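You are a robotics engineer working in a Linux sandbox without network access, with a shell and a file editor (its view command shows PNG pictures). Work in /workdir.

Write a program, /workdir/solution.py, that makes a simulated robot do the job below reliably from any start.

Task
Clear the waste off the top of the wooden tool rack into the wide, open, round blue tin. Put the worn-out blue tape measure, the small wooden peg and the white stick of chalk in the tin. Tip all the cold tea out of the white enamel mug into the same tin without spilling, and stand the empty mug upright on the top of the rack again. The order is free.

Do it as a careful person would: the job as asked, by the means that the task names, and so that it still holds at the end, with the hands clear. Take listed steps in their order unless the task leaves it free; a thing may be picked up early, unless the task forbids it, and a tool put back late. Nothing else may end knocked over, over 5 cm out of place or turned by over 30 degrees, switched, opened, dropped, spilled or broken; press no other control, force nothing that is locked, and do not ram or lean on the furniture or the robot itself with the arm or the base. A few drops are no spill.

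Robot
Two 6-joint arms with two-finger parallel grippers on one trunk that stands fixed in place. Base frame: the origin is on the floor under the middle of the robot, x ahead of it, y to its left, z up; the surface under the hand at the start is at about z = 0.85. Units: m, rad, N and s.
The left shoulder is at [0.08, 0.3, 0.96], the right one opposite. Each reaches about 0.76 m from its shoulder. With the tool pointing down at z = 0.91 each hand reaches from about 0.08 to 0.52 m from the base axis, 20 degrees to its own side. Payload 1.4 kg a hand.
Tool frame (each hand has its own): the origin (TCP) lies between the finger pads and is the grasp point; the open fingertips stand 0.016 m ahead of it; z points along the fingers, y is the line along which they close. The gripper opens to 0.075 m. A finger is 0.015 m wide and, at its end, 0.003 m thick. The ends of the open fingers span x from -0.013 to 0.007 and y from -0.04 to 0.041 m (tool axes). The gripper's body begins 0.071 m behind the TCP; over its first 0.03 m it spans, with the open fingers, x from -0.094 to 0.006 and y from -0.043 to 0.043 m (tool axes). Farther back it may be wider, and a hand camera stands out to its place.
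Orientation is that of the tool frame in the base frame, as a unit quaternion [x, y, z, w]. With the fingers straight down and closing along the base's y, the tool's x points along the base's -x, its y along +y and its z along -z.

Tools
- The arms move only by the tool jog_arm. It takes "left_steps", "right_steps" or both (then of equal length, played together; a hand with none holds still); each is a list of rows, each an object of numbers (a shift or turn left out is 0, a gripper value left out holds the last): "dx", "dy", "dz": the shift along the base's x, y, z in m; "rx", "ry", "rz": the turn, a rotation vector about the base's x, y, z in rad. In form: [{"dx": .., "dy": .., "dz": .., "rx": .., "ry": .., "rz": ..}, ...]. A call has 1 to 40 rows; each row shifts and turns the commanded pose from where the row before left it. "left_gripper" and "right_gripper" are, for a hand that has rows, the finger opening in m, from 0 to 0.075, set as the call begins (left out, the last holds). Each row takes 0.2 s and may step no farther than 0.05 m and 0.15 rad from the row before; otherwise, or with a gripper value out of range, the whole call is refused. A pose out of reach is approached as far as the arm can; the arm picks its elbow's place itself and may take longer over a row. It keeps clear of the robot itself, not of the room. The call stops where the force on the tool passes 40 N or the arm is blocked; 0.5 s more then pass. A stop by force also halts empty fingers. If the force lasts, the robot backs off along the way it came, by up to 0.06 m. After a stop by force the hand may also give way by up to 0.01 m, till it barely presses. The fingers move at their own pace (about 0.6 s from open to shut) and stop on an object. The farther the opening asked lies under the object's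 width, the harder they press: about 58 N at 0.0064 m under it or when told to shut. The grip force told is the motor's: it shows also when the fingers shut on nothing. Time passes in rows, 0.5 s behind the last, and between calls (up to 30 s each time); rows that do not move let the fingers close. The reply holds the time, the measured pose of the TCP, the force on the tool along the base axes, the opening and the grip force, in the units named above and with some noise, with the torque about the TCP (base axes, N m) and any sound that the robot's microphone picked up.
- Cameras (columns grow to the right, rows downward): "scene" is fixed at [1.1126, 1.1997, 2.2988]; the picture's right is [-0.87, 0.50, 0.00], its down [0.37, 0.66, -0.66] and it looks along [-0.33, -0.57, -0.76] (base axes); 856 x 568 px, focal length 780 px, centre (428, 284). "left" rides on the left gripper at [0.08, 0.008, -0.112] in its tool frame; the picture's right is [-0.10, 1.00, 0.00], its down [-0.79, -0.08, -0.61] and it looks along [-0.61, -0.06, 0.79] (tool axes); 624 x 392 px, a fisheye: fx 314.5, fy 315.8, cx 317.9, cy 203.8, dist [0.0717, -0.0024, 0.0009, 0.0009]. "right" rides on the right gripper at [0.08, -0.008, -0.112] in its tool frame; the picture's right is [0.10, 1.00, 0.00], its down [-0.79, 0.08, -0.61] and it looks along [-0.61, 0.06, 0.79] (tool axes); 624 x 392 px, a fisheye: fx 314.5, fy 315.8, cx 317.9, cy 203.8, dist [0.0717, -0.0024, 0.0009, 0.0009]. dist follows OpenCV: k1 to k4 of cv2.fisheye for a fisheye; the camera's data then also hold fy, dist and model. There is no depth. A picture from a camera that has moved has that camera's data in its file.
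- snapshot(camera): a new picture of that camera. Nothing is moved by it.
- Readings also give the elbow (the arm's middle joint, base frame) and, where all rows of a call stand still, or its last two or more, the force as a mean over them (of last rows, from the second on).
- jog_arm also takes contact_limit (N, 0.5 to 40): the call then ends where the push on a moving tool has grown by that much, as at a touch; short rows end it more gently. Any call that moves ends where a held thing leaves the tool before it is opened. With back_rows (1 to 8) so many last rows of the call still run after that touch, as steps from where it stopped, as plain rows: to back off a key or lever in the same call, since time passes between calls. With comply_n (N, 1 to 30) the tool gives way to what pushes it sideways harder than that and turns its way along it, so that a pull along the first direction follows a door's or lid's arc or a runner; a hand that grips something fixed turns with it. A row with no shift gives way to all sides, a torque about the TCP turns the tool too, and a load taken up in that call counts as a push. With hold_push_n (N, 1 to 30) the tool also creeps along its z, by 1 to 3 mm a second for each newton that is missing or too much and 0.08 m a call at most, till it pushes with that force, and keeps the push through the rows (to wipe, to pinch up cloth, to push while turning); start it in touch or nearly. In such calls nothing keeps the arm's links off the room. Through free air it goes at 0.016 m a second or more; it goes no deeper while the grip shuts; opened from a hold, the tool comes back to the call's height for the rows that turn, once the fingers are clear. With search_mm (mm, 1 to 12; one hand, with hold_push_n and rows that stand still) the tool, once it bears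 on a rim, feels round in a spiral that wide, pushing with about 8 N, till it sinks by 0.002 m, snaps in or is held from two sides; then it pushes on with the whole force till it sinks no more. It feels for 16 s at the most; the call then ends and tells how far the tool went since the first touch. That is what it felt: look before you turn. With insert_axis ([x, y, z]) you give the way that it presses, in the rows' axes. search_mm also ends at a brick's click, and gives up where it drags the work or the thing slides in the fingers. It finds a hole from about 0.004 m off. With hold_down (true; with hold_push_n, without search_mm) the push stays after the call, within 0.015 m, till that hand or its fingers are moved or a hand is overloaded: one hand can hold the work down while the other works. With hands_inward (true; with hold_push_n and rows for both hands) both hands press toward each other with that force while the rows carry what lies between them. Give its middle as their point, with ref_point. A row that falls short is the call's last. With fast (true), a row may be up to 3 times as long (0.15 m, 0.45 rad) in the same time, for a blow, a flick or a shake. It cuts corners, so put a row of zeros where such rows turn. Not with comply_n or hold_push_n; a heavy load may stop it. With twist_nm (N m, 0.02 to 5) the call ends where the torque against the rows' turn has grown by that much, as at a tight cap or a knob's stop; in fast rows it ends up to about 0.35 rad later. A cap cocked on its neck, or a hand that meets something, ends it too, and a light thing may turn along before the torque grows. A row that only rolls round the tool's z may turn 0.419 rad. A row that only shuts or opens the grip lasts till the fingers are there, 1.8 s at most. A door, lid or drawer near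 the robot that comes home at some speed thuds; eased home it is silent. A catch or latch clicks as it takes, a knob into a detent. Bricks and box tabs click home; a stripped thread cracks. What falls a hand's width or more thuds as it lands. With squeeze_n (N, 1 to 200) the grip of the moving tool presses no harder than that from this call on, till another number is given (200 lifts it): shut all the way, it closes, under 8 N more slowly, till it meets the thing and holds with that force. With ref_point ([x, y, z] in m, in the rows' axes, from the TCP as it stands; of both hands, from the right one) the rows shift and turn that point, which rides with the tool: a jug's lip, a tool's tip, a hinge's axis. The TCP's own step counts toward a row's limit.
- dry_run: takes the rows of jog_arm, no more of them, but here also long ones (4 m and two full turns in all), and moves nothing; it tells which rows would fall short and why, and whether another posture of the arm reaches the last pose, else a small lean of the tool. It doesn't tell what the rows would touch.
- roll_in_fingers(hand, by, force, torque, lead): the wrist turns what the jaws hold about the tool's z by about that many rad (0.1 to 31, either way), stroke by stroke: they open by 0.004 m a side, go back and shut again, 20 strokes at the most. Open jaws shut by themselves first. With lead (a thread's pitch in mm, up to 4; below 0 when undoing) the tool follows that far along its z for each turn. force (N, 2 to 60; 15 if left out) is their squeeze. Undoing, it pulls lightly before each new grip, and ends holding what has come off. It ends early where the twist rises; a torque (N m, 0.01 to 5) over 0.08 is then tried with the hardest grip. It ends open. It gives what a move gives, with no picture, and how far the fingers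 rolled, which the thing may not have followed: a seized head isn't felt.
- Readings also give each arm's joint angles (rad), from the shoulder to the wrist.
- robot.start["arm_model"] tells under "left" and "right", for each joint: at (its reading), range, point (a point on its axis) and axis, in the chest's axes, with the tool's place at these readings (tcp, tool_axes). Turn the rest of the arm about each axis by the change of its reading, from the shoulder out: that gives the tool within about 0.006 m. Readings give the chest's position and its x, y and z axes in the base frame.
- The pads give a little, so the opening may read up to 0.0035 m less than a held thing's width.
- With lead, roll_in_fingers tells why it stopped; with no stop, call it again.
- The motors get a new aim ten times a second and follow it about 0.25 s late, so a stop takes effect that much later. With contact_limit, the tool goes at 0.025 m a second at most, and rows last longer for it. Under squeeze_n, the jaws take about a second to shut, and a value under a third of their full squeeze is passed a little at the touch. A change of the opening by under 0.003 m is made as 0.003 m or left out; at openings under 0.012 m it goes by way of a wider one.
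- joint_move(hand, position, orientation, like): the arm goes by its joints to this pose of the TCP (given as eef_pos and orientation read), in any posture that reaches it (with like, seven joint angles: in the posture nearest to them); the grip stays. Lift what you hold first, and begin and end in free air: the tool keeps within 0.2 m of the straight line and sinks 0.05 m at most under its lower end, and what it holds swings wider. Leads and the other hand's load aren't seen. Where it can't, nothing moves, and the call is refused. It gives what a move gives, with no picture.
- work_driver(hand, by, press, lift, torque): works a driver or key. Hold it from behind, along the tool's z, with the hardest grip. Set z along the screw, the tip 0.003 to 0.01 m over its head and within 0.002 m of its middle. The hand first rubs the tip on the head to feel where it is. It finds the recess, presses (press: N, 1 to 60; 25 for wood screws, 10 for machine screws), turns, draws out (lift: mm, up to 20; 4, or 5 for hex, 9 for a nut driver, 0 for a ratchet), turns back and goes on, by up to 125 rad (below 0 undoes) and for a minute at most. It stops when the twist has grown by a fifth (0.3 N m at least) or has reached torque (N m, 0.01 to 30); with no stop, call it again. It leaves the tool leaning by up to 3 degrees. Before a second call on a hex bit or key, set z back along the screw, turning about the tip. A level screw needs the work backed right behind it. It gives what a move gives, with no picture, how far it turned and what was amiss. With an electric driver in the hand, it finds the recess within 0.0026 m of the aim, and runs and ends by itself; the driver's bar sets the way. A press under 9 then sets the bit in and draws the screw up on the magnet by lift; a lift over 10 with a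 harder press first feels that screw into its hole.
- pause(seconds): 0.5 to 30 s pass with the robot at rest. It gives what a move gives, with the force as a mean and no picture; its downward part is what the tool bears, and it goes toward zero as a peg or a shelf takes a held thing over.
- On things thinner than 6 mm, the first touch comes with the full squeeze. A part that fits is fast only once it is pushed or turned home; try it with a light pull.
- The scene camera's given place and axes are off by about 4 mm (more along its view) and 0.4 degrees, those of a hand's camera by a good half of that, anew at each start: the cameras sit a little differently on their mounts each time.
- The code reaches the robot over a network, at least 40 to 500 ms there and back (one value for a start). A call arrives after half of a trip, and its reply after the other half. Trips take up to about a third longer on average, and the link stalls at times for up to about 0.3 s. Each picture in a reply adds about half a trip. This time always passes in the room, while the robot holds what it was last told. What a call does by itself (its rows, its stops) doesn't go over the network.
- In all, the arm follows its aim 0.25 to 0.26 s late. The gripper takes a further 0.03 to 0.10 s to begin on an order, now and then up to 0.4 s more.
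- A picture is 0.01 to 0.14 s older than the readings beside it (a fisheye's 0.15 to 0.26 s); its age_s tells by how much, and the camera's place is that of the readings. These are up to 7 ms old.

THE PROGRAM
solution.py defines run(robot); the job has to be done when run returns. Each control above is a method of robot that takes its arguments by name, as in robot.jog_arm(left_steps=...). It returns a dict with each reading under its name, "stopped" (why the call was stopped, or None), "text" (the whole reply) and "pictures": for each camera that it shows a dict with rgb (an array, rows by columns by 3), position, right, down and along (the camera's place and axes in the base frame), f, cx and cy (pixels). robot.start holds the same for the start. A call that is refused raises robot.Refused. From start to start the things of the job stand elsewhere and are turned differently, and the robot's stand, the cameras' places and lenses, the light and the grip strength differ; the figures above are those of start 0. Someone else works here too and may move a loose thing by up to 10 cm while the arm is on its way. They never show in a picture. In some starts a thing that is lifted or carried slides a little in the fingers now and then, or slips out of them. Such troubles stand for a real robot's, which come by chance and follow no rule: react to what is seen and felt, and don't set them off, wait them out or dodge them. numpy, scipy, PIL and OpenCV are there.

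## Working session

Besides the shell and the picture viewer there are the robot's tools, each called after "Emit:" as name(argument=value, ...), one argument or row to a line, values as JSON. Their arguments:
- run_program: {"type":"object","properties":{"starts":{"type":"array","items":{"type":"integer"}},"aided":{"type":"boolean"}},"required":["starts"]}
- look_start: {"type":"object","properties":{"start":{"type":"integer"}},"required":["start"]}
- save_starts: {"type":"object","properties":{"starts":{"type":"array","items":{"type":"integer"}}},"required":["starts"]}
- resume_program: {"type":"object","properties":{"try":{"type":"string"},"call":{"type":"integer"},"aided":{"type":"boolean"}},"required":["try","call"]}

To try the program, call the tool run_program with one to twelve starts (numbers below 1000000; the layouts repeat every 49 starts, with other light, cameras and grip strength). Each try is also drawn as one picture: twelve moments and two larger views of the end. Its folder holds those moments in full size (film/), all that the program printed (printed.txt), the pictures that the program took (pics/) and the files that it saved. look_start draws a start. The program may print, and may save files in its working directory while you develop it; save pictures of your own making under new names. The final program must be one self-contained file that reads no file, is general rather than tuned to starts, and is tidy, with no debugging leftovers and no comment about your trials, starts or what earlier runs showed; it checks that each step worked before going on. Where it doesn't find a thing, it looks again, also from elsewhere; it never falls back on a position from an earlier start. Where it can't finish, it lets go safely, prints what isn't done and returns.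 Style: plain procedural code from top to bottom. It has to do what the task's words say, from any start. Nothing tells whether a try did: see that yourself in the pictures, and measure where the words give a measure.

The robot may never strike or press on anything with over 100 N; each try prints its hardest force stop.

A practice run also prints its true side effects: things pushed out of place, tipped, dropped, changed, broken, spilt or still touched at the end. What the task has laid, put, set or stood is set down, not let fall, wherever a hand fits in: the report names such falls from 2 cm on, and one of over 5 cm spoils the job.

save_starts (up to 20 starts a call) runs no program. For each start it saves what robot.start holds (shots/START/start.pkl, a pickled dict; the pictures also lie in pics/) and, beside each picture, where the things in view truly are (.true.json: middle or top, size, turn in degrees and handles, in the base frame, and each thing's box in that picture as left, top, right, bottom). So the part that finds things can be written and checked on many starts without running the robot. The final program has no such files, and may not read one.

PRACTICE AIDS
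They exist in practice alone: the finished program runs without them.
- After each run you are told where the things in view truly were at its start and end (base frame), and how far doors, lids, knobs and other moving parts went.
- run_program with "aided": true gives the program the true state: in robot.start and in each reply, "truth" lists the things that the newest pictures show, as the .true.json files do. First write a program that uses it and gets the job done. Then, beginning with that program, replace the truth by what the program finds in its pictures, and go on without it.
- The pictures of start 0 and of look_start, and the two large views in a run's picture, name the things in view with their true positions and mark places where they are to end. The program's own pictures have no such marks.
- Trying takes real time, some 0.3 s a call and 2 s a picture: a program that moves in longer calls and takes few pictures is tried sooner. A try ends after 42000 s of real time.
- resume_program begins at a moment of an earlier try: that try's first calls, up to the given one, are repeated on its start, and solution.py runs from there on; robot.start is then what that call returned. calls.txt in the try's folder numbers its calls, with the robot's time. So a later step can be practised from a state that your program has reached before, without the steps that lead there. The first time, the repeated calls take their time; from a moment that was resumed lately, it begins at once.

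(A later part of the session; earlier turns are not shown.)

```bash
cd /workdir && wc -l src/*.py && cat build.sh && cat src/a_head.py src/b_arm.py src/c_camera.py
```

```text
   68 src/a_head.py
  115 src/b_arm.py
  211 src/c_camera.py
  174 src/d_things.py
   68 src/e_room.py
  184 src/f_plans.py
  113 src/g_moves.py
  213 src/h_looks.py
  210 src/i_job.py
   25 src/z_dev.py
 1381 total
#!/bin/bash
cd /workdir
if [ "$1" = final ]; then cat src/[a-y]_*.py | grep -v '# DEV' > solution.py; else cat src/*.py > solution.py; fi
python -m py_compile solution.py && wc -l solution.py
"""Clear the rack: chalk, peg and tape measure go into the tin, and the tea is tipped in after them.

The scene camera's view of the rack top is the frame of reference. Each arm is calibrated against it
by the wood grain that its hand camera sees. Every move is planned against a model of the hand and of
what stands on the rack, and every step is checked before the next one begins.
"""
import cv2
import numpy as np
from scipy import ndimage
from scipy.spatial.transform import Rotation

rad = np.radians
UP = np.array([0.0, 0.0, 1.0])
TOP = 0.85  # height of the rack top
HANDS = ("left", "right")
SIDE = {"left": 1.0, "right": -1.0}
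rng = np.random.default_rng(0)

# All that the program knows at the moment; filled in by run().
now = {}


def unit(v):
    return v / (np.linalg.norm(v, axis=-1, keepdims=True) + 1e-12)


def span(a, b):
    """The distance between points, seen from above."""
    return np.linalg.norm((a - b)[..., :2], axis=-1)


def wrap(angle):
    return (angle + np.pi) % (2 * np.pi) - np.pi


def turn(axis, angle):
    """Rotation matrices about the x (0), y (1) or z (2) axis."""
    angle = np.asarray(angle, float)
    i, j = (axis + 1) % 3, (axis + 2) % 3
    R = np.zeros(angle.shape + (3, 3))
    R[..., axis, axis] = 1
    R[..., i, i] = R[..., j, j] = np.cos(angle)
    R[..., j, i] = np.sin(angle)
    R[..., i, j] = -np.sin(angle)
    return R


def flip(R):
    return np.swapaxes(R, -1, -2)


def apply(R, v):
    return np.einsum("...ij,...j->...i", R, v)


def placed(points, p, R):
    """Points of a body in the outer frame, for one pose of the body or for many."""
    return points @ flip(R) + np.asarray(p)[..., None, :]


def combinations(*values):
    return [v.ravel() for v in np.meshgrid(*values, indexing="ij")]


def ramp(x, zero, one):
    return np.clip((x - zero) / (one - zero), 0, 1)


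# ---------------------------------------------------------------- the arms

BASE = {hand: np.array([0.06, 0.3 * SIDE[hand], 0.96]) for hand in HANDS}
SHOULDER, UPPER_ARM, FOREARM, WRIST = 0.02, 0.264, np.array([0.245, 0.0, 0.06]), 0.074
WRIST_TO_TCP = np.array([0.044, 0.0, 0.1663])
LEVEL_TOOL = np.array([[0.0, 0, 1], [0, 1, 0], [-1, 0, 0]])
LOW = np.array([-2.5, -1.536, -1.536, -1.536, -1.536, -2.06])
WAY_LOW = np.array([-2.5, -0.5, -1.25, -1.536, -1.536, -2.06])  # keeps off the trunk and short of full stretch
HIGH = np.array([2.5, 2.06, 1.483, 1.536, 1.536, 2.06])
ASIDE = (30, 0.23, 1.05, 18, 0, -35)  # where a hand waits while the other one works


def tool_axes(heading, tilt, roll=0.0):
    """The tool leaning from straight down towards a heading, then rolled about its own z."""
    return turn(2, heading) @ turn(1, np.pi / 2 - tilt) @ turn(0, roll) @ LEVEL_TOOL


def chain(hand, q):
    """Nominal TCP and tool axes at joint angles q, and the places of elbow, wrist and yaw motor."""
    R1 = turn(2, q[..., 0])
    R2 = R1 @ turn(1, q[..., 1])
    R3 = R2 @ turn(1, q[..., 2])
    R4 = R3 @ turn(1, q[..., 3])
    R = R4 @ turn(2, q[..., 4]) @ turn(0, q[..., 5]) @ LEVEL_TOOL
    elbow = BASE[hand] + SHOULDER * R1[..., 0] + UPPER_ARM * R2[..., 2]
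    wrist = elbow + R3 @ FOREARM
    centre = wrist + WRIST * R4[..., 0]
    return centre + R @ WRIST_TO_TCP, R, elbow, wrist, centre + 0.055 * R4[..., 2]


def forward(hand, q, error=None):
    """True TCP and tool axes at joint readings q; error holds six joint offsets and a shift."""
    error = now["error"][hand] if error is None else error
    p, R = chain(hand, q + error[..., :6])[:2]
    return p + error[..., 6:], R


def inverse(hand, p, R, error=None):
    """Joint readings for a true pose, and how much room they leave (1 is ample, under 0 is too little)."""
    error = now["error"][hand] if error is None else error
    c = p - error[6:] - R @ WRIST_TO_TCP - BASE[hand]
    q1 = np.arctan2(c[..., 1], c[..., 0])
    M = turn(2, -q1) @ R @ LEVEL_TOOL.T
    pitch = np.arctan2(-M[..., 2, 0], M[..., 0, 0])
    q5 = np.arcsin(np.clip(M[..., 1, 0], -1, 1))
    q6 = np.arctan2(-M[..., 1, 2], M[..., 1, 1])
    x = np.hypot(c[..., 0], c[..., 1]) - SHOULDER - WRIST * np.cos(pitch)
    z = c[..., 2] + WRIST * np.sin(pitch)
    far, fore = np.hypot(x, z), np.linalg.norm(FOREARM)
    q2 = np.arctan2(x, z) - np.arccos(np.clip((UPPER_ARM**2 + far**2 - fore**2) / (2 * UPPER_ARM * far), -1, 1))
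    bend = np.arccos(np.clip((far**2 - UPPER_ARM**2 - fore**2) / (2 * UPPER_ARM * fore), -1, 1))
    q3 = bend - np.arctan2(FOREARM[0], FOREARM[2])
    q = np.stack([q1, q2, q3, pitch - q2 - q3, q5, q6], -1) - error[:6]
    to_limit = np.minimum(q - LOW, HIGH - q).min(-1)
    return q, np.minimum((to_limit - 0.03) / 0.12, (UPPER_ARM + fore - far - 0.003) / 0.015)


def other(hand):
    return HANDS[hand == "left"]


def joints(hand):
    j, s = now["reading"][hand + "_joint angles"], SIDE[hand]
    return np.array([-s * j[0], j[1], j[3] - np.pi / 2, j[4], s * (j[5] - np.pi / 2), -s * j[6]])


def hand_pose(hand):
    return forward(hand, joints(hand))


def width(hand):
    return now["reading"][hand + "_width"]


def jog(hand, rows, **options):
    """One call of jog_arm. Returns why it was stopped, or None."""
    reading = now["reading"] = now["robot"].jog_arm(**{hand + "_steps": rows}, **options)
    why = reading["stopped"] or ("out of reach" if "out of reach" in reading["text"] else None)
    if why:
        now["command"][hand] = joints(hand)
    return why


def drive(hand, path, step=0.035, swing=0.11, rest=0, **options):
    """Command a path of joint angles, eased in and out, in rows of at most step m and swing rad."""
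    knots = np.vstack([now["command"][hand], path])
    fine = np.vstack([np.linspace(a, b, 12, endpoint=False) for a, b in zip(knots, knots[1:])] + [knots[-1]])
    p, R = chain(hand, fine)[:2]
    turns = Rotation.from_matrix(R[1:] @ flip(R[:-1])).magnitude()
    effort = np.maximum(np.linalg.norm(np.diff(p, axis=0), axis=1) / step, turns / swing)
    effort = np.r_[0, np.cumsum(np.maximum(effort, np.abs(np.diff(fine, axis=0)).max(1) / 0.2) + 1e-9)]
    count = int(np.ceil(effort[-1])) + (2 if effort[-1] > 1.5 else 0)
    pace = np.minimum(1, (np.minimum(np.arange(count), np.arange(count)[::-1]) + 1) / 3)
    marks = np.r_[0, np.cumsum(pace)] / pace.sum() * effort[-1]
    q = np.stack([np.interp(marks, effort, column) for column in fine.T], -1)
    p, R = chain(hand, q)[:2]
    steps = np.c_[np.diff(p, axis=0), Rotation.from_matrix(R[1:] @ flip(R[:-1])).as_rotvec()]
    rows = [dict(zip(("dx", "dy", "dz", "rx", "ry", "rz"), map(float, s))) for s in steps] + [{}] * rest
    for first in range(0, len(rows), 40):
        why = jog(hand, rows[first:first + 40], **options)
        if why:
            return why
        now["command"][hand] = q[min(first + 40, count)]
    return None


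def set_fingers(hand, opening, **options):
    return jog(hand, [{}] * 3, **{hand + "_gripper": float(opening)}, **options)


def posture(hand, bearing, reach, height, tilt, roll=0.0, heading=None):
    """Joint angles for a pose given in degrees and as for the left arm; the right arm mirrors it."""
    bearing, heading = rad([bearing, bearing if heading is None else heading]) * SIDE[hand]
    p = BASE[hand] * [1, 1, 0] + [reach * np.cos(bearing), reach * np.sin(bearing), height]
    return inverse(hand, p, tool_axes(heading, rad(tilt), rad(roll) * SIDE[hand]))[0]


# ---------------------------------------------------------------- the cameras

CELL = 0.002
GRID = np.stack(np.meshgrid(np.arange(0.26, 1.04, CELL), np.arange(-0.76, 0.7, CELL), TOP, indexing="ij"), -1)[:, :, 0]
RACK_DEPTH = 0.56
DOUBT = np.r_[rad([0.6, 0.5, 0.6, 2.6, 2.0, 1.8]), 0.012, 0.01, 0.004]  # likely size of an arm's errors
SLACK = np.r_[rad([0.15, 0.15, 0.2, 0.3, 0.3, 0.3]), 0.001, 0.001, 0.001]  # and how they vary from pose to pose
FINGER = np.array([[0.0075, 0, 0.014], [-0.006, 0, 0.014], [0.0075, 0.003, 0.014], [-0.006, 0.003, 0.014],
                   [0.0075, 0.007, -0.012], [0.0075, 0.024, -0.057], [0.0075, 0.024, -0.072], [0.0075, 0, -0.072],
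                   [-0.045, 0, -0.057], [-0.045, 0.024, -0.057]])
PALM = np.stack(combinations([-0.09, 0.012], [-0.05, 0.05], [-0.115, -0.072]), -1)


def picture_axes(picture):
    u, _, v = np.linalg.svd(np.array([picture["right"], picture["down"], picture["along"]], float))
    return (u @ v).T


def camera_mount(hand):
    """Place and axes of a hand's camera in its tool frame."""
    picture = now["robot"].start["pictures"][hand]
    p, R = chain(hand, joints(hand))[:2]
    return R.T @ (picture["position"] - p), R.T @ picture_axes(picture)


def camera_pose(view, error=None):
    if view["hand"] is None:
        return view["position"], picture_axes(view)
    p, R = forward(view["hand"], view["q"], view.get("error") if error is None else error)
    offset, axes = now["mount"][view["hand"]]
    return p + R @ offset, R @ axes


def pixels(view, points):
    """Pixels of points that are given in the camera's own frame."""
    off_axis = np.hypot(points[..., 0], points[..., 1]) + 1e-9
    if "dist" in view:
        angle = np.arctan2(off_axis, points[..., 2])
        scale = angle * np.polyval(np.r_[view["dist"][::-1], 1], angle**2) / off_axis
    else:
        scale = 1 / np.maximum(points[..., 2], 1e-3)
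    return points[..., :2] * scale[..., None] * [view["f"], view.get("fy", view["f"])] + [view["cx"], view["cy"]]


def project(view, points):
    p, R = camera_pose(view)
    return pixels(view, (points - p) @ R)


def sample(image, uv):
    values = ndimage.map_coordinates(image, [uv[..., 1].ravel(), uv[..., 0].ravel()], order=1, output=np.float32)
    return values.reshape(uv.shape[:-1])


def on_grid(image, points):
    return sample(image, (points[..., 1::-1] - GRID[0, 0, 1::-1]) / CELL)


def blur(image, sigma):
    return cv2.GaussianBlur(image.astype(np.float32), (0, 0), sigma)


def shrink(mask, cells):
    return cv2.erode(mask.astype(np.uint8), np.ones((2 * cells + 1,) * 2)) > 0


def fingers(opening):
    """The corners of both fingers in the tool frame."""
    return [(FINGER + [0, opening / 2, 0]) * [1, side, 1] for side in (1, -1)]


def make_view(picture, hand, opening):
    """A picture with the arm's posture, the pixels that the gripper leaves clear, and its tones."""
    view = dict(picture, hand=hand)
    hidden = np.zeros(picture["rgb"].shape[:2], np.uint8)
    if hand:
        offset, axes = now["mount"][hand]
        R = picture_axes(picture) @ axes.T
        view["q"] = inverse(hand, picture["position"] - R @ offset, R, np.zeros(9))[0]
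        for part in fingers(opening) + [PALM]:
            cv2.fillConvexPoly(hidden, cv2.convexHull(np.int32(pixels(view, (part - offset) @ axes))), 1)
    r, g, b = np.log(blur(picture["rgb"], 0.7) + 4).transpose(2, 0, 1)
    return dict(view, clear=np.float32(shrink(hidden == 0, 6)), tones=(r - g, g - b, g))


def pine_tones(views):
    """How a camera shows the pine top: the commonest of the warmer colours where the rack must be."""
    samples = []
    for view in views:
        uv = project(view, GRID[90:270:4, 140:590:4])
        samples.append(np.stack([sample(tone, uv) for tone in view["tones"]], -1)[sample(view["clear"], uv) > 0.9])
    tones = np.vstack(samples)
    tones = tones[tones[:, 2] > 3.6]
    warmth = tones[:, 0] + tones[:, 1]
    tones = rng.permutation(tones[warmth > np.percentile(warmth, 60) - 0.25])[:800]
    alike = (((tones[:, None] - tones) / [0.06, 0.09, 0.6]) ** 2).sum(-1) < 1
    return np.median(tones[alike[np.argmax(alike.sum(1))]], 0)


def add_colours(views):
    """Give one camera's views maps of the colours that matter, taken relative to the pine."""
    hand = views[0]["hand"]
    if hand not in now["pine"]:
        now["pine"][hand] = pine_tones(views)
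    for view in views:
        red, yellow, light = [tone - pine for tone, pine in zip(view.pop("tones"), now["pine"][hand])]
        warmth = (red + yellow) / 0.47 + 1  # 0 for grey, 1 for the pine top, below 0 for blue
        wood = (warmth > 0.62) & (yellow < 0.17 + 0.5 * np.maximum(red, 0)) & (abs(red - 0.14) < 0.26) & (light > -1.1)
        cool = ramp(warmth, 0.8, 0.2)
        view.update(light=light, wood=np.float32(wood), cool=cool,
                    white=cool * ramp(light, -0.8, -0.4) * ramp(warmth, -0.7, -0.4),
                    dark=cool * ramp(light, -0.1, -0.5) * ramp(warmth, -1.2, -0.6),
                    orange=np.clip(red / 0.08, -1.0, 2.2) * blur(wood, 1.0) * ramp(yellow - red, -0.2, -0.12),
                    plain=shrink(wood & (red < 0.16) & (yellow < 0.17), 2) * view["clear"])
    return views


def top_view(view):
    """The brightness of the rack top as one view sees it, on the grid, and where it shows bare wood."""
    uv = project(view, GRID)
    steep = unit(GRID - camera_pose(view)[0])[..., 2] < -0.35
    return sample(view["light"], uv), shrink((sample(view["wood"], uv) > 0.9) & steep & on_rack(GRID, 0.01), 2)


def on_rack(points, margin):
    """Whether points lie over the part of the rack top that the arms can work on."""
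    return (np.abs(points[..., 0] - now["rack"]) < RACK_DEPTH / 2 - margin) & (np.abs(points[..., 1]) < 0.62)


def find_rack(views):
    """The x of the rack top's middle line: most wood lies just inside its long edges, least just outside."""
    strip = GRID[:, np.abs(GRID[0, :, 1]) < 0.45]
    wood = sum(sample(view["wood"] - 0.5 * view["clear"], project(view, strip)) for view in views).mean(1)
    inside = RACK_DEPTH / 2 - np.abs(strip[:, :1, 0] - strip[:, 0, 0])
    return strip[np.argmax((np.sign(inside) * (np.abs(inside) < 0.03) + 0.3 * (inside > 0)) @ wood), 0, 0]


def grain(light, bare, fine, coarse):
    """The wood's pattern between two scales, at even contrast."""
    band = bare * np.subtract(*[blur(light * bare, s) / (blur(bare, s) + 1e-4) for s in (fine, coarse)])
    return np.tanh(band / (2.5 * np.sqrt((band**2).sum() / (bare.sum() + 1)) + 1e-6))


def grain_patch(view, scales, count):
    """Sight lines of a view to bare wood, the pattern seen along them, and the pattern to match it to."""
    light, bare = top_view(view)
    wanted, known = now["reference"]
    if scales[0] < 2:
        bare = known = bare & known
    cells = np.flatnonzero(shrink(bare, 1))
    cells = rng.choice(cells, min(len(cells) * count // 30000, count), replace=False)
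    p, R = camera_pose(view)
    return (GRID.reshape(-1, 3)[cells] - p) @ R, grain(light, bare, *scales).ravel()[cells], grain(wanted, known, *scales)


def grain_found(view, error):
    """The reference pattern where a view's sight lines meet the top, if the arm had this error."""
    lines, _, wanted = view["patch"]
    p, R = camera_pose(view, error)
    lines = lines @ flip(R)
    return on_grid(wanted, p[..., None, :] + lines * (TOP - p[..., None, 2:]) / np.minimum(lines[..., 2:], -1e-3))


def grain_match(views, error):
    seen = np.concatenate([view["patch"][1] for view in views])
    found = np.concatenate([grain_found(view, error) for view in views], -1)
    return found @ seen / np.sqrt((seen @ seen) * ((found**2).sum(-1) + 0.1 * (seen @ seen)) + 1e-9)


def fit_errors(views, error, usual, doubt):
    """Gauss-Newton for the arm's errors, held near the usual ones, and for those at each single view."""
    count = len(views)
    x = (np.array([error] + [view["error"] for view in views]) - usual) / DOUBT
    ties = np.c_[np.ones(count), -np.eye(count)]
    prior = np.kron(ties.T @ ties, np.diag((DOUBT / SLACK) ** 2))
    prior[:9, :9] += np.diag((DOUBT / doubt) ** 2)
    probes = 0.02 * np.vstack([np.zeros(9), np.eye(9), -np.eye(9)])
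    for _ in range(8):
        matrix, pull = prior.copy(), prior @ x.ravel()
        for k, view in enumerate(views, 1):
            found = grain_found(view, usual + (x[k] + probes) * DOUBT)
            misfit, slope = found[0] - view["patch"][1], (found[1:10] - found[10:]) / 0.04
            weighted = slope * 0.15 / (1 + (misfit / 0.35) ** 2)
            matrix[9 * k:9 * k + 9, 9 * k:9 * k + 9] += weighted @ slope.T
            pull[9 * k:9 * k + 9] += weighted @ misfit
        x -= 1.4 * np.linalg.solve(matrix, pull).reshape(x.shape)
    return usual + x * DOUBT


def calibrate(views, usual, doubt):
    """An arm's errors from its views, and how well the grain then matches, from 0 to 1."""
    for view in views:
        view["error"] = usual
        view["patch"] = grain_patch(view, (3, 12), 3500 // len(views))
    if sum(len(view["patch"][1]) for view in views) < 200:
        return usual, 0.0
    trials = usual + rng.normal(size=(800 * len(views), 9)) * doubt
    for spread in (0.3, 0.15, 0.0):
        best = trials[np.argsort(-grain_match(views, trials))[:20]]
        trials = np.vstack([best] + [best + rng.normal(size=best.shape) * doubt * spread for _ in range(60)])
    errors = [best[0]] * (len(views) + 1)
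    for scales in ((2.5, 10), (1.5, 7), (1.0, 5)):
        for view, error in zip(views, errors[1:]):
            view["error"] = error
            view["patch"] = grain_patch(view, scales, 6000)
        errors = fit_errors(views, errors[0], usual, doubt)
    for view, error in zip(views, errors[1:]):
        view["error"] = error
    return errors[0], np.mean([grain_match([view], view["error"]) for view in views])
```

```bash
cd /workdir && cat src/d_things.py src/e_room.py
```

```text
# ---------------------------------------------------------------- finding the things

def ring(radius, z, count=32):
    angle = np.arange(count) * 2 * np.pi / count
    return np.stack([radius * np.cos(angle), radius * np.sin(angle), np.full(count, z)], -1)


def rod(length, radius, sides):
    end = ring(radius, 0.0, sides)[:, [2, 0, 1]]
    return np.vstack([end + [x, 0, end[:, 2].max()] for x in (-length / 2, length / 2)])


TIN_RADIUS, TIN_HEIGHT, MUG_RADIUS, MUG_HEIGHT = 0.098, 0.085, 0.0425, 0.08
TAPE_FACE = np.vstack([ring(0.034, 0.0, 16)[:9, :2], [[-0.034, -0.032], [0.034, -0.032]]])
HANDLE = np.array([[0.052, 0, 0.068], [0.062, 0, 0.067], [0.07, 0, 0.06], [0.072, 0, 0.05], [0.068, 0, 0.039],
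                   [0.06, 0, 0.031], [0.05, 0, 0.026]])
SHAPES = {  # corner points, with the origin under the middle
    "tin": np.vstack([ring(TIN_RADIUS, 0.0), ring(TIN_RADIUS, TIN_HEIGHT)]),
    "mug": np.vstack([ring(0.039, 0.0), ring(0.0412, 0.004), ring(0.042, 0.078)]),
    "rim": ring(MUG_RADIUS, MUG_HEIGHT),
    "chalk": rod(0.08, 0.006, 12),
    "peg": rod(0.06, 0.01, 6),
    "tape": np.array([[x, y, z + 0.032] for x, z in TAPE_FACE for y in (-0.015, 0.015)]),
    "fallen tape": np.array([[x, y, z] for x, y in TAPE_FACE for z in (0.0, 0.031)]),
}
COLOUR = {"tin": "cool", "mug": "white", "chalk": "white", "peg": "orange", "tape": "dark", "fallen tape": "dark"}
TRIAL_TURNS = {"tape": [0, 45, 90, 135], "fallen tape": [0, 60, 120, 180, 240, 300]}


def outline(view, shape, p, R, count=48):
    """Points round a convex shape's silhouette and their outward normals, in the shape's own frame."""
    eye = (camera_pose(view)[0] - p) @ R
    ahead = unit(shape.mean(0) - eye)
    across = unit(np.cross(ahead, [0.3, 0.1, 1.0]))
    flat = (shape - eye) @ np.c_[across, np.cross(ahead, across)] / np.maximum((shape - eye) @ ahead, 1e-3)[:, None]
    hull = cv2.convexHull(np.float32(flat * 100), returnPoints=False).ravel()
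    hull = np.r_[hull, hull[0]]
    lengths = np.r_[0, np.cumsum(np.linalg.norm(np.diff(flat[hull], axis=0), axis=1))]
    marks = (np.arange(count) + 0.5) / count * lengths[-1]
    points = np.stack([np.interp(marks, lengths, column) for column in shape[hull].T], -1)
    normals = unit(np.cross(np.diff(shape[hull], axis=0)[np.searchsorted(lengths, marks) - 1], points - eye))
    return points, normals * np.sign(((points - shape.mean(0)) * normals).sum(1))[:, None]


def likeness(name, views, p, R, reach):
    """How well poses of a thing, all close to the first, fit the views, and how much of the thing is in sight."""
    if name == "rim":
        return rim_likeness(views[0], p, R, reach), 1.0
    score, sight = np.zeros(len(p)), 0.0
    for view in views:
        eye = camera_pose(view)[0]
        points, normals = outline(view, SHAPES[name], p[0], R[0])
        inner = min(reach, 0.8 * SHAPES[name][:, 1].max())
        probes = points + np.array([-inner, -inner / 2, reach / 2, reach])[:, None, None] * normals
        uv = project(view, placed(probes.reshape(-1, 3), p, R)).reshape(len(p), 4, -1, 2)
        sharpness = min(1.0, view["f"] / np.linalg.norm(p[0] - eye) / 900) ** 2
        weight = sharpness * sample(view["clear"], uv[0]).min(0) / len(points)
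        if weight.sum() < 0.02:
            continue
        step = np.einsum("k,nkm->nm", [0.5, 0.5, -0.5, -0.5], sample(view[COLOUR[name]], uv))
        if name == "peg":
            edge = np.einsum("k,nkm->nm", [0.5, 0.5, -0.5, -0.5], sample(view["light"], uv))
            edge = np.tanh(np.maximum(edge, np.minimum(-edge - 0.12, 0.1)).clip(-0.05) / 0.12)
            step = (0.6 * np.tanh(step) + 0.6 * edge) * sample(view["wood"], uv[:, [0, 3]]).min(1)
        score += step @ weight
        sight += weight.sum()
        if name == "mug":
            score += sharpness * rim_likeness(view, p, R, reach)
    return score / (sight + 0.15), sight


def rim_likeness(view, p, R, reach):
    """How well poses of the mug put its rim on a dark line that ends where the rim does."""
    rim = ring(MUG_RADIUS, 0.0, 40)
    eye = (camera_pose(view)[0] - p[0]) @ R[0] - (MUG_HEIGHT - 0.001) * UP
    ends = np.repeat(unit(np.cross(UP, eye)) * [[1], [-1]], 4, 0)
    normals = np.vstack([unit(np.cross(np.cross(UP, rim), rim - eye)), ends])
    offsets = np.array([-0.002, 0, 0, 0, 0.002]) + reach * np.linspace(-0.6, 0.6, 5)
    probes = np.vstack([rim, MUG_RADIUS * ends]) + (MUG_HEIGHT - 0.001) * UP + offsets[:, None, None] * normals
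    uv = project(view, placed(probes.reshape(-1, 3), p, R)).reshape(len(p), 5, -1, 2)
    light = sample(view["light"], uv)
    steps = np.tanh((light[:, [0, 4]] - (light[:, 1:4].min(1) + light[:, 2])[:, None] / 2) / 0.6)
    shown = np.r_[(rim @ eye > 0) | (eye[2] > 0.012), np.ones(len(ends))]
    return (steps.min(1) + steps.mean(1)) / 2 @ (sample(view["clear"], uv[0]).min(0) * shown) / shown.sum()


def snap(name, views, p, R, moves):
    """Change a pose, by about the given moves (shifts with turns), till its outline lies on the pictures' edges."""
    moves = moves[moves.any(1)]
    for scale, reach in ((1.0, 0.01), (0.7, 0.007), (0.45, 0.005), (0.25, 0.003), (0.12, 0.002), (0.06, 0.002)):
        steps = np.vstack([np.zeros(6), rng.normal(size=(20 * len(moves) ** 2, len(moves))) @ moves * scale])
        turns = Rotation.from_rotvec(steps[:, 3:]).as_matrix()
        middle = R @ SHAPES[name].mean(0)
        score, sight = likeness(name, views, p + steps[:, :3] + middle - turns @ middle, turns @ R, reach)
        step = steps[np.argsort(-score)[:5]].mean(0)
        change = Rotation.from_rotvec(step[3:]).as_matrix()
        p, R = p + step[:3] + middle - change @ middle, change @ R
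    score, sight = likeness(name, views, p[None], R[None], 0.004)
    return {"name": name, "p": p, "R": R, "score": score[0], "sight": sight}


def seeds(name, views, allowed, count):
    """Places and turns where the views, laid flat at the thing's mid height, look most like its footprint."""
    shape, grid = SHAPES[name], GRID[::2, ::2]
    total, weight = 0.0, 0.4 if name == "peg" else 0.05
    for view in views:
        uv = project(view, grid + UP * shape[:, 2].mean())
        near = np.minimum(1, view["f"] / np.linalg.norm(grid - camera_pose(view)[0], axis=-1) / 900) ** 2
        clear = sample(view["clear"], uv) * near
        colour = sample(view[COLOUR[name]], uv)
        if name == "peg":  # lighter than its shadow on the wood round it, and only a little redder
            clear, light = clear * sample(view["wood"], uv), sample(view["light"], uv)
            colour = 0.4 * colour + np.clip(4 * (light - blur(light * clear, 4) / (blur(clear, 4) + 1e-4)), -0.8, 0.8)
        total, weight = total + clear * colour, weight + clear
    yaws = rad(np.arange(0, 180, 15)) if name in ("chalk", "peg", "tape") else np.zeros(1)
    maps = []
    for yaw in yaws:
        stamp = np.zeros((71, 71), np.uint8)
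        corners = (shape @ turn(2, yaw).T)[:, 1::-1] / (2 * CELL) + 35
        cv2.fillConvexPoly(stamp, cv2.convexHull(np.int32(corners.round())), 1)
        margin = cv2.dilate(stamp, np.ones((5, 5) if name == "peg" else (7, 7))) - stamp
        if name == "tin":  # only its wall: the tea in it is as brown as the wood
            stamp -= cv2.erode(stamp, np.ones((11, 11)))
        along, across = (np.dstack(np.mgrid[-35:36, -35:36]) @ turn(2, yaw)[:2, :2]).transpose(2, 0, 1)
        end = np.abs(along) * np.ptp(shape[:, 1]) > np.abs(across) * np.ptp(shape[:, 0])
        sides = [margin * part for part in (end & (along > 0), end & (along < 0), ~end & (across > 0), ~end & (across < 0))]
        steps = [cv2.filter2D(np.float32(total / weight), -1, stamp / stamp.sum() - side / side.sum()) for side in sides]
        maps.append(np.mean(steps, 0) + np.min(steps, 0) * (name in ("chalk", "peg")))
    best = np.where(allowed(grid), np.max(maps, 0), -9)
    peaks = np.argwhere((best == ndimage.maximum_filter(best, 7 if name == "peg" else 11)) & (best > 0.05))
    peaks = peaks[np.argsort(-best[tuple(peaks.T)])[:count]]
    return [(grid[i, j], turn(2, yaws[np.argmax(np.array(maps)[:, i, j])])) for i, j in peaks]


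def handle_direction(views, p):
    """The mug's turn: where its handle would stand out white in the views and cover no bare wood."""
    R = turn(2, rad(np.arange(0, 360, 4)))
    score = np.zeros(len(R))
    for view in views:
        uv = project(view, placed(HANDLE, p, R))
        body = np.zeros(view["clear"].shape, np.uint8)
        cv2.fillConvexPoly(body, cv2.convexHull(np.int32(project(view, SHAPES["mug"] + p))), 1)
        near = min(1.0, view["f"] / np.linalg.norm(p - camera_pose(view)[0]) / 900)
        evidence = (0.3 * view["white"] - (1 - view["cool"])) * view["clear"] * (body == 0)
        score += near * sample(evidence, uv).mean(1)
    return R[np.argmax(ndimage.gaussian_filter1d(score, 1.0, mode="wrap"))]


def find(name, views, near=None, within=0.14):
    """The best match for a thing that lies on the rack top, anywhere or close to a given place."""
    def allowed(points):
        free = on_rack(points, -0.01) & (points[..., 0] < now["rack"] + 0.22)
        if near is not None:
            free &= span(points, near) < within
        if name != "tin" and "tin" in now["things"]:
            free &= span(points, now["things"]["tin"]["p"]) > TIN_RADIUS
        return free

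    found = []
    for shape in ("tape", "fallen tape") if "tape" in name else (name,):
        size = 0.012 if shape in ("tin", "mug") else 0.006
        moves = np.diag([size, size, 0, 0, 0, 0 if shape in ("tin", "mug") else 0.25])
        old = now["things"].get(name)
        if old and old["name"] == shape:
            found.append(snap(shape, views, old["p"], old["R"], moves / 2))
        for p, R in seeds(shape, views, allowed, (12 if shape == "peg" else 4) // (1 if near is None else 2)):
            found += [snap(shape, views, p, turn(2, yaw) @ R, moves) for yaw in rad(TRIAL_TURNS.get(shape, [0]))]
    best = max(found, key=lambda thing: thing["score"], default=None)
    if best and name == "mug":
        best["R"] = handle_direction(views, best["p"])
    now["runners"] = sorted([t["score"] for t in found if np.linalg.norm(t["p"] - best["p"]) > 0.03 or t["name"] != best["name"]] + [0])[-1]  # DEV
    return best


# ---------------------------------------------------------------- room to move

VOXEL = 0.01
VOXELS = np.stack(np.meshgrid(np.arange(0.2, 1.1, VOXEL), np.arange(-0.8, 0.8, VOXEL),
                              TOP + np.arange(0.005, 0.42, VOXEL), indexing="ij"), -1)
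# Balls (x, y, z, radius) that fill the hand and one finger, and points that stand for a carried thing.
HAND_BALLS = np.array([[x, y, -0.087, 0.018] for x in (-0.079, -0.044, -0.009) for y in (-0.038, 0.0, 0.038)]
                      + [[-0.044, 0, -0.12, 0.036], [-0.044, 0, -0.166, 0.04], [0.08, 0, -0.115, 0.022], [0.04, 0, -0.125, 0.02]])
FINGER_BALLS = np.array([[0.001, 0.0, 0.009, 0.006], [-0.002, 0.002, -0.006, 0.007], [0.001, 0.005, -0.024, 0.007],
                         [-0.016, 0.005, -0.024, 0.007], [-0.002, 0.009, -0.044, 0.01], [-0.026, 0.009, -0.044, 0.01],
                         [-0.004, 0.012, -0.062, 0.012], [-0.034, 0.012, -0.062, 0.012]])
BODIES = {name: np.vstack([SHAPES[name][::step], SHAPES[name][::2 * step] * [0, 1, 1]])
          for name, step in (("chalk", 4), ("peg", 2), ("tape", 1), ("fallen tape", 1))}
BODIES["mug"] = np.vstack([ring(0.041, z, 10) for z in (0.002, 0.04, 0.078)] + [HANDLE[1::2] + [0.003, 0, 0]])


def distance_to(thing, points):
    local = (points - thing["p"]) @ thing["R"]
    if thing["name"] in ("tin", "mug"):
        radius, height = (TIN_RADIUS, TIN_HEIGHT) if thing["name"] == "tin" else (MUG_RADIUS, MUG_HEIGHT)
        wall = np.hypot(np.hypot(local[..., 0], local[..., 1]) - radius, np.maximum(local[..., 2] - height, 0))
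        if thing["name"] == "tin":
            return wall
        return np.minimum(wall, np.linalg.norm(local - [0.055, 0, 0.048], axis=-1) - 0.022)
    shape = SHAPES[thing["name"]]
    return np.linalg.norm(local - np.clip(local, shape.min(0), shape.max(0)), axis=-1)


def map_clutter(views):
    """Distances to all else on the rack: the space in front of which no view has seen bare wood."""
    solid = VOXELS[..., 0] > now["rack"] - RACK_DEPTH / 2 + 0.05
    for view in views:
        solid &= sample(view["plain"], project(view, VOXELS)) < 0.5
    solid[..., 4:] = np.logical_and.accumulate(solid[..., 4:], -1)
    height, layer = (solid * VOXELS[..., 2]).max(-1), VOXELS[:, :, 4]
    for name, thing in now["things"].items():
        radius = {"tin": TIN_RADIUS, "mug": MUG_RADIUS}.get(name, 0)
        height[(span(layer, thing["p"]) < radius) | (distance_to(thing, layer) < 0.025)] = 0
    height = ndimage.grey_opening(np.where(height < TOP + 0.04, 0, height), 2)
    now["height"] = height  # DEV
    now["clutter"] = np.float32(ndimage.distance_transform_edt(VOXELS[..., 2] > height[..., None]) - 0.5) * VOXEL


def free_space(points, skip=()):
    """How far points are from all that stands on the rack, but for the things named in skip."""
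    cells = np.moveaxis((points - VOXELS[0, 0, 0]) / VOXEL, -1, 0)
    space = ndimage.map_coordinates(now["clutter"], cells, order=1, mode="nearest")
    for name, thing in now["things"].items():
        if name not in skip:
            space = np.minimum(space, distance_to(thing, points))
    return space


def gap(hand, q, opening, load=None, skip=(), landing=False):
    """The least room round the arm and its load; when landing, fingers and load may touch the top."""
    error = now["error"][hand]
    p, R, elbow, wrist, motor = chain(hand, q + error[:6])
    balls = np.vstack([HAND_BALLS] + [(FINGER_BALLS + [0, opening / 2, 0, 0]) * [1, side, 1, 1] for side in (1, -1)])
    parts = [np.stack([motor, wrist, (2 * wrist + elbow) / 3], -2), placed(balls[:, :3], p, R)]
    points = np.concatenate(parts + ([] if load is None else [placed(load, p, R)]), -2) + error[6:]
    radii = np.r_[0.04, 0.045, 0.035, balls[:, 3], np.full(points.shape[-2] - len(balls) - 3, 0.003)]
    idle = placed(np.array([[-0.01, 0, -0.1]]), *forward(other(hand), posture(other(hand), *ASIDE)))
    space = np.minimum(free_space(points, skip), np.linalg.norm(points - idle, axis=-1) - 0.14)
    raised = 3 + len(HAND_BALLS) if landing else None
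    space[..., :raised] = np.minimum(space[..., :raised], points[..., :raised, 2] - TOP)
    return (space - radii).min(-1)
```

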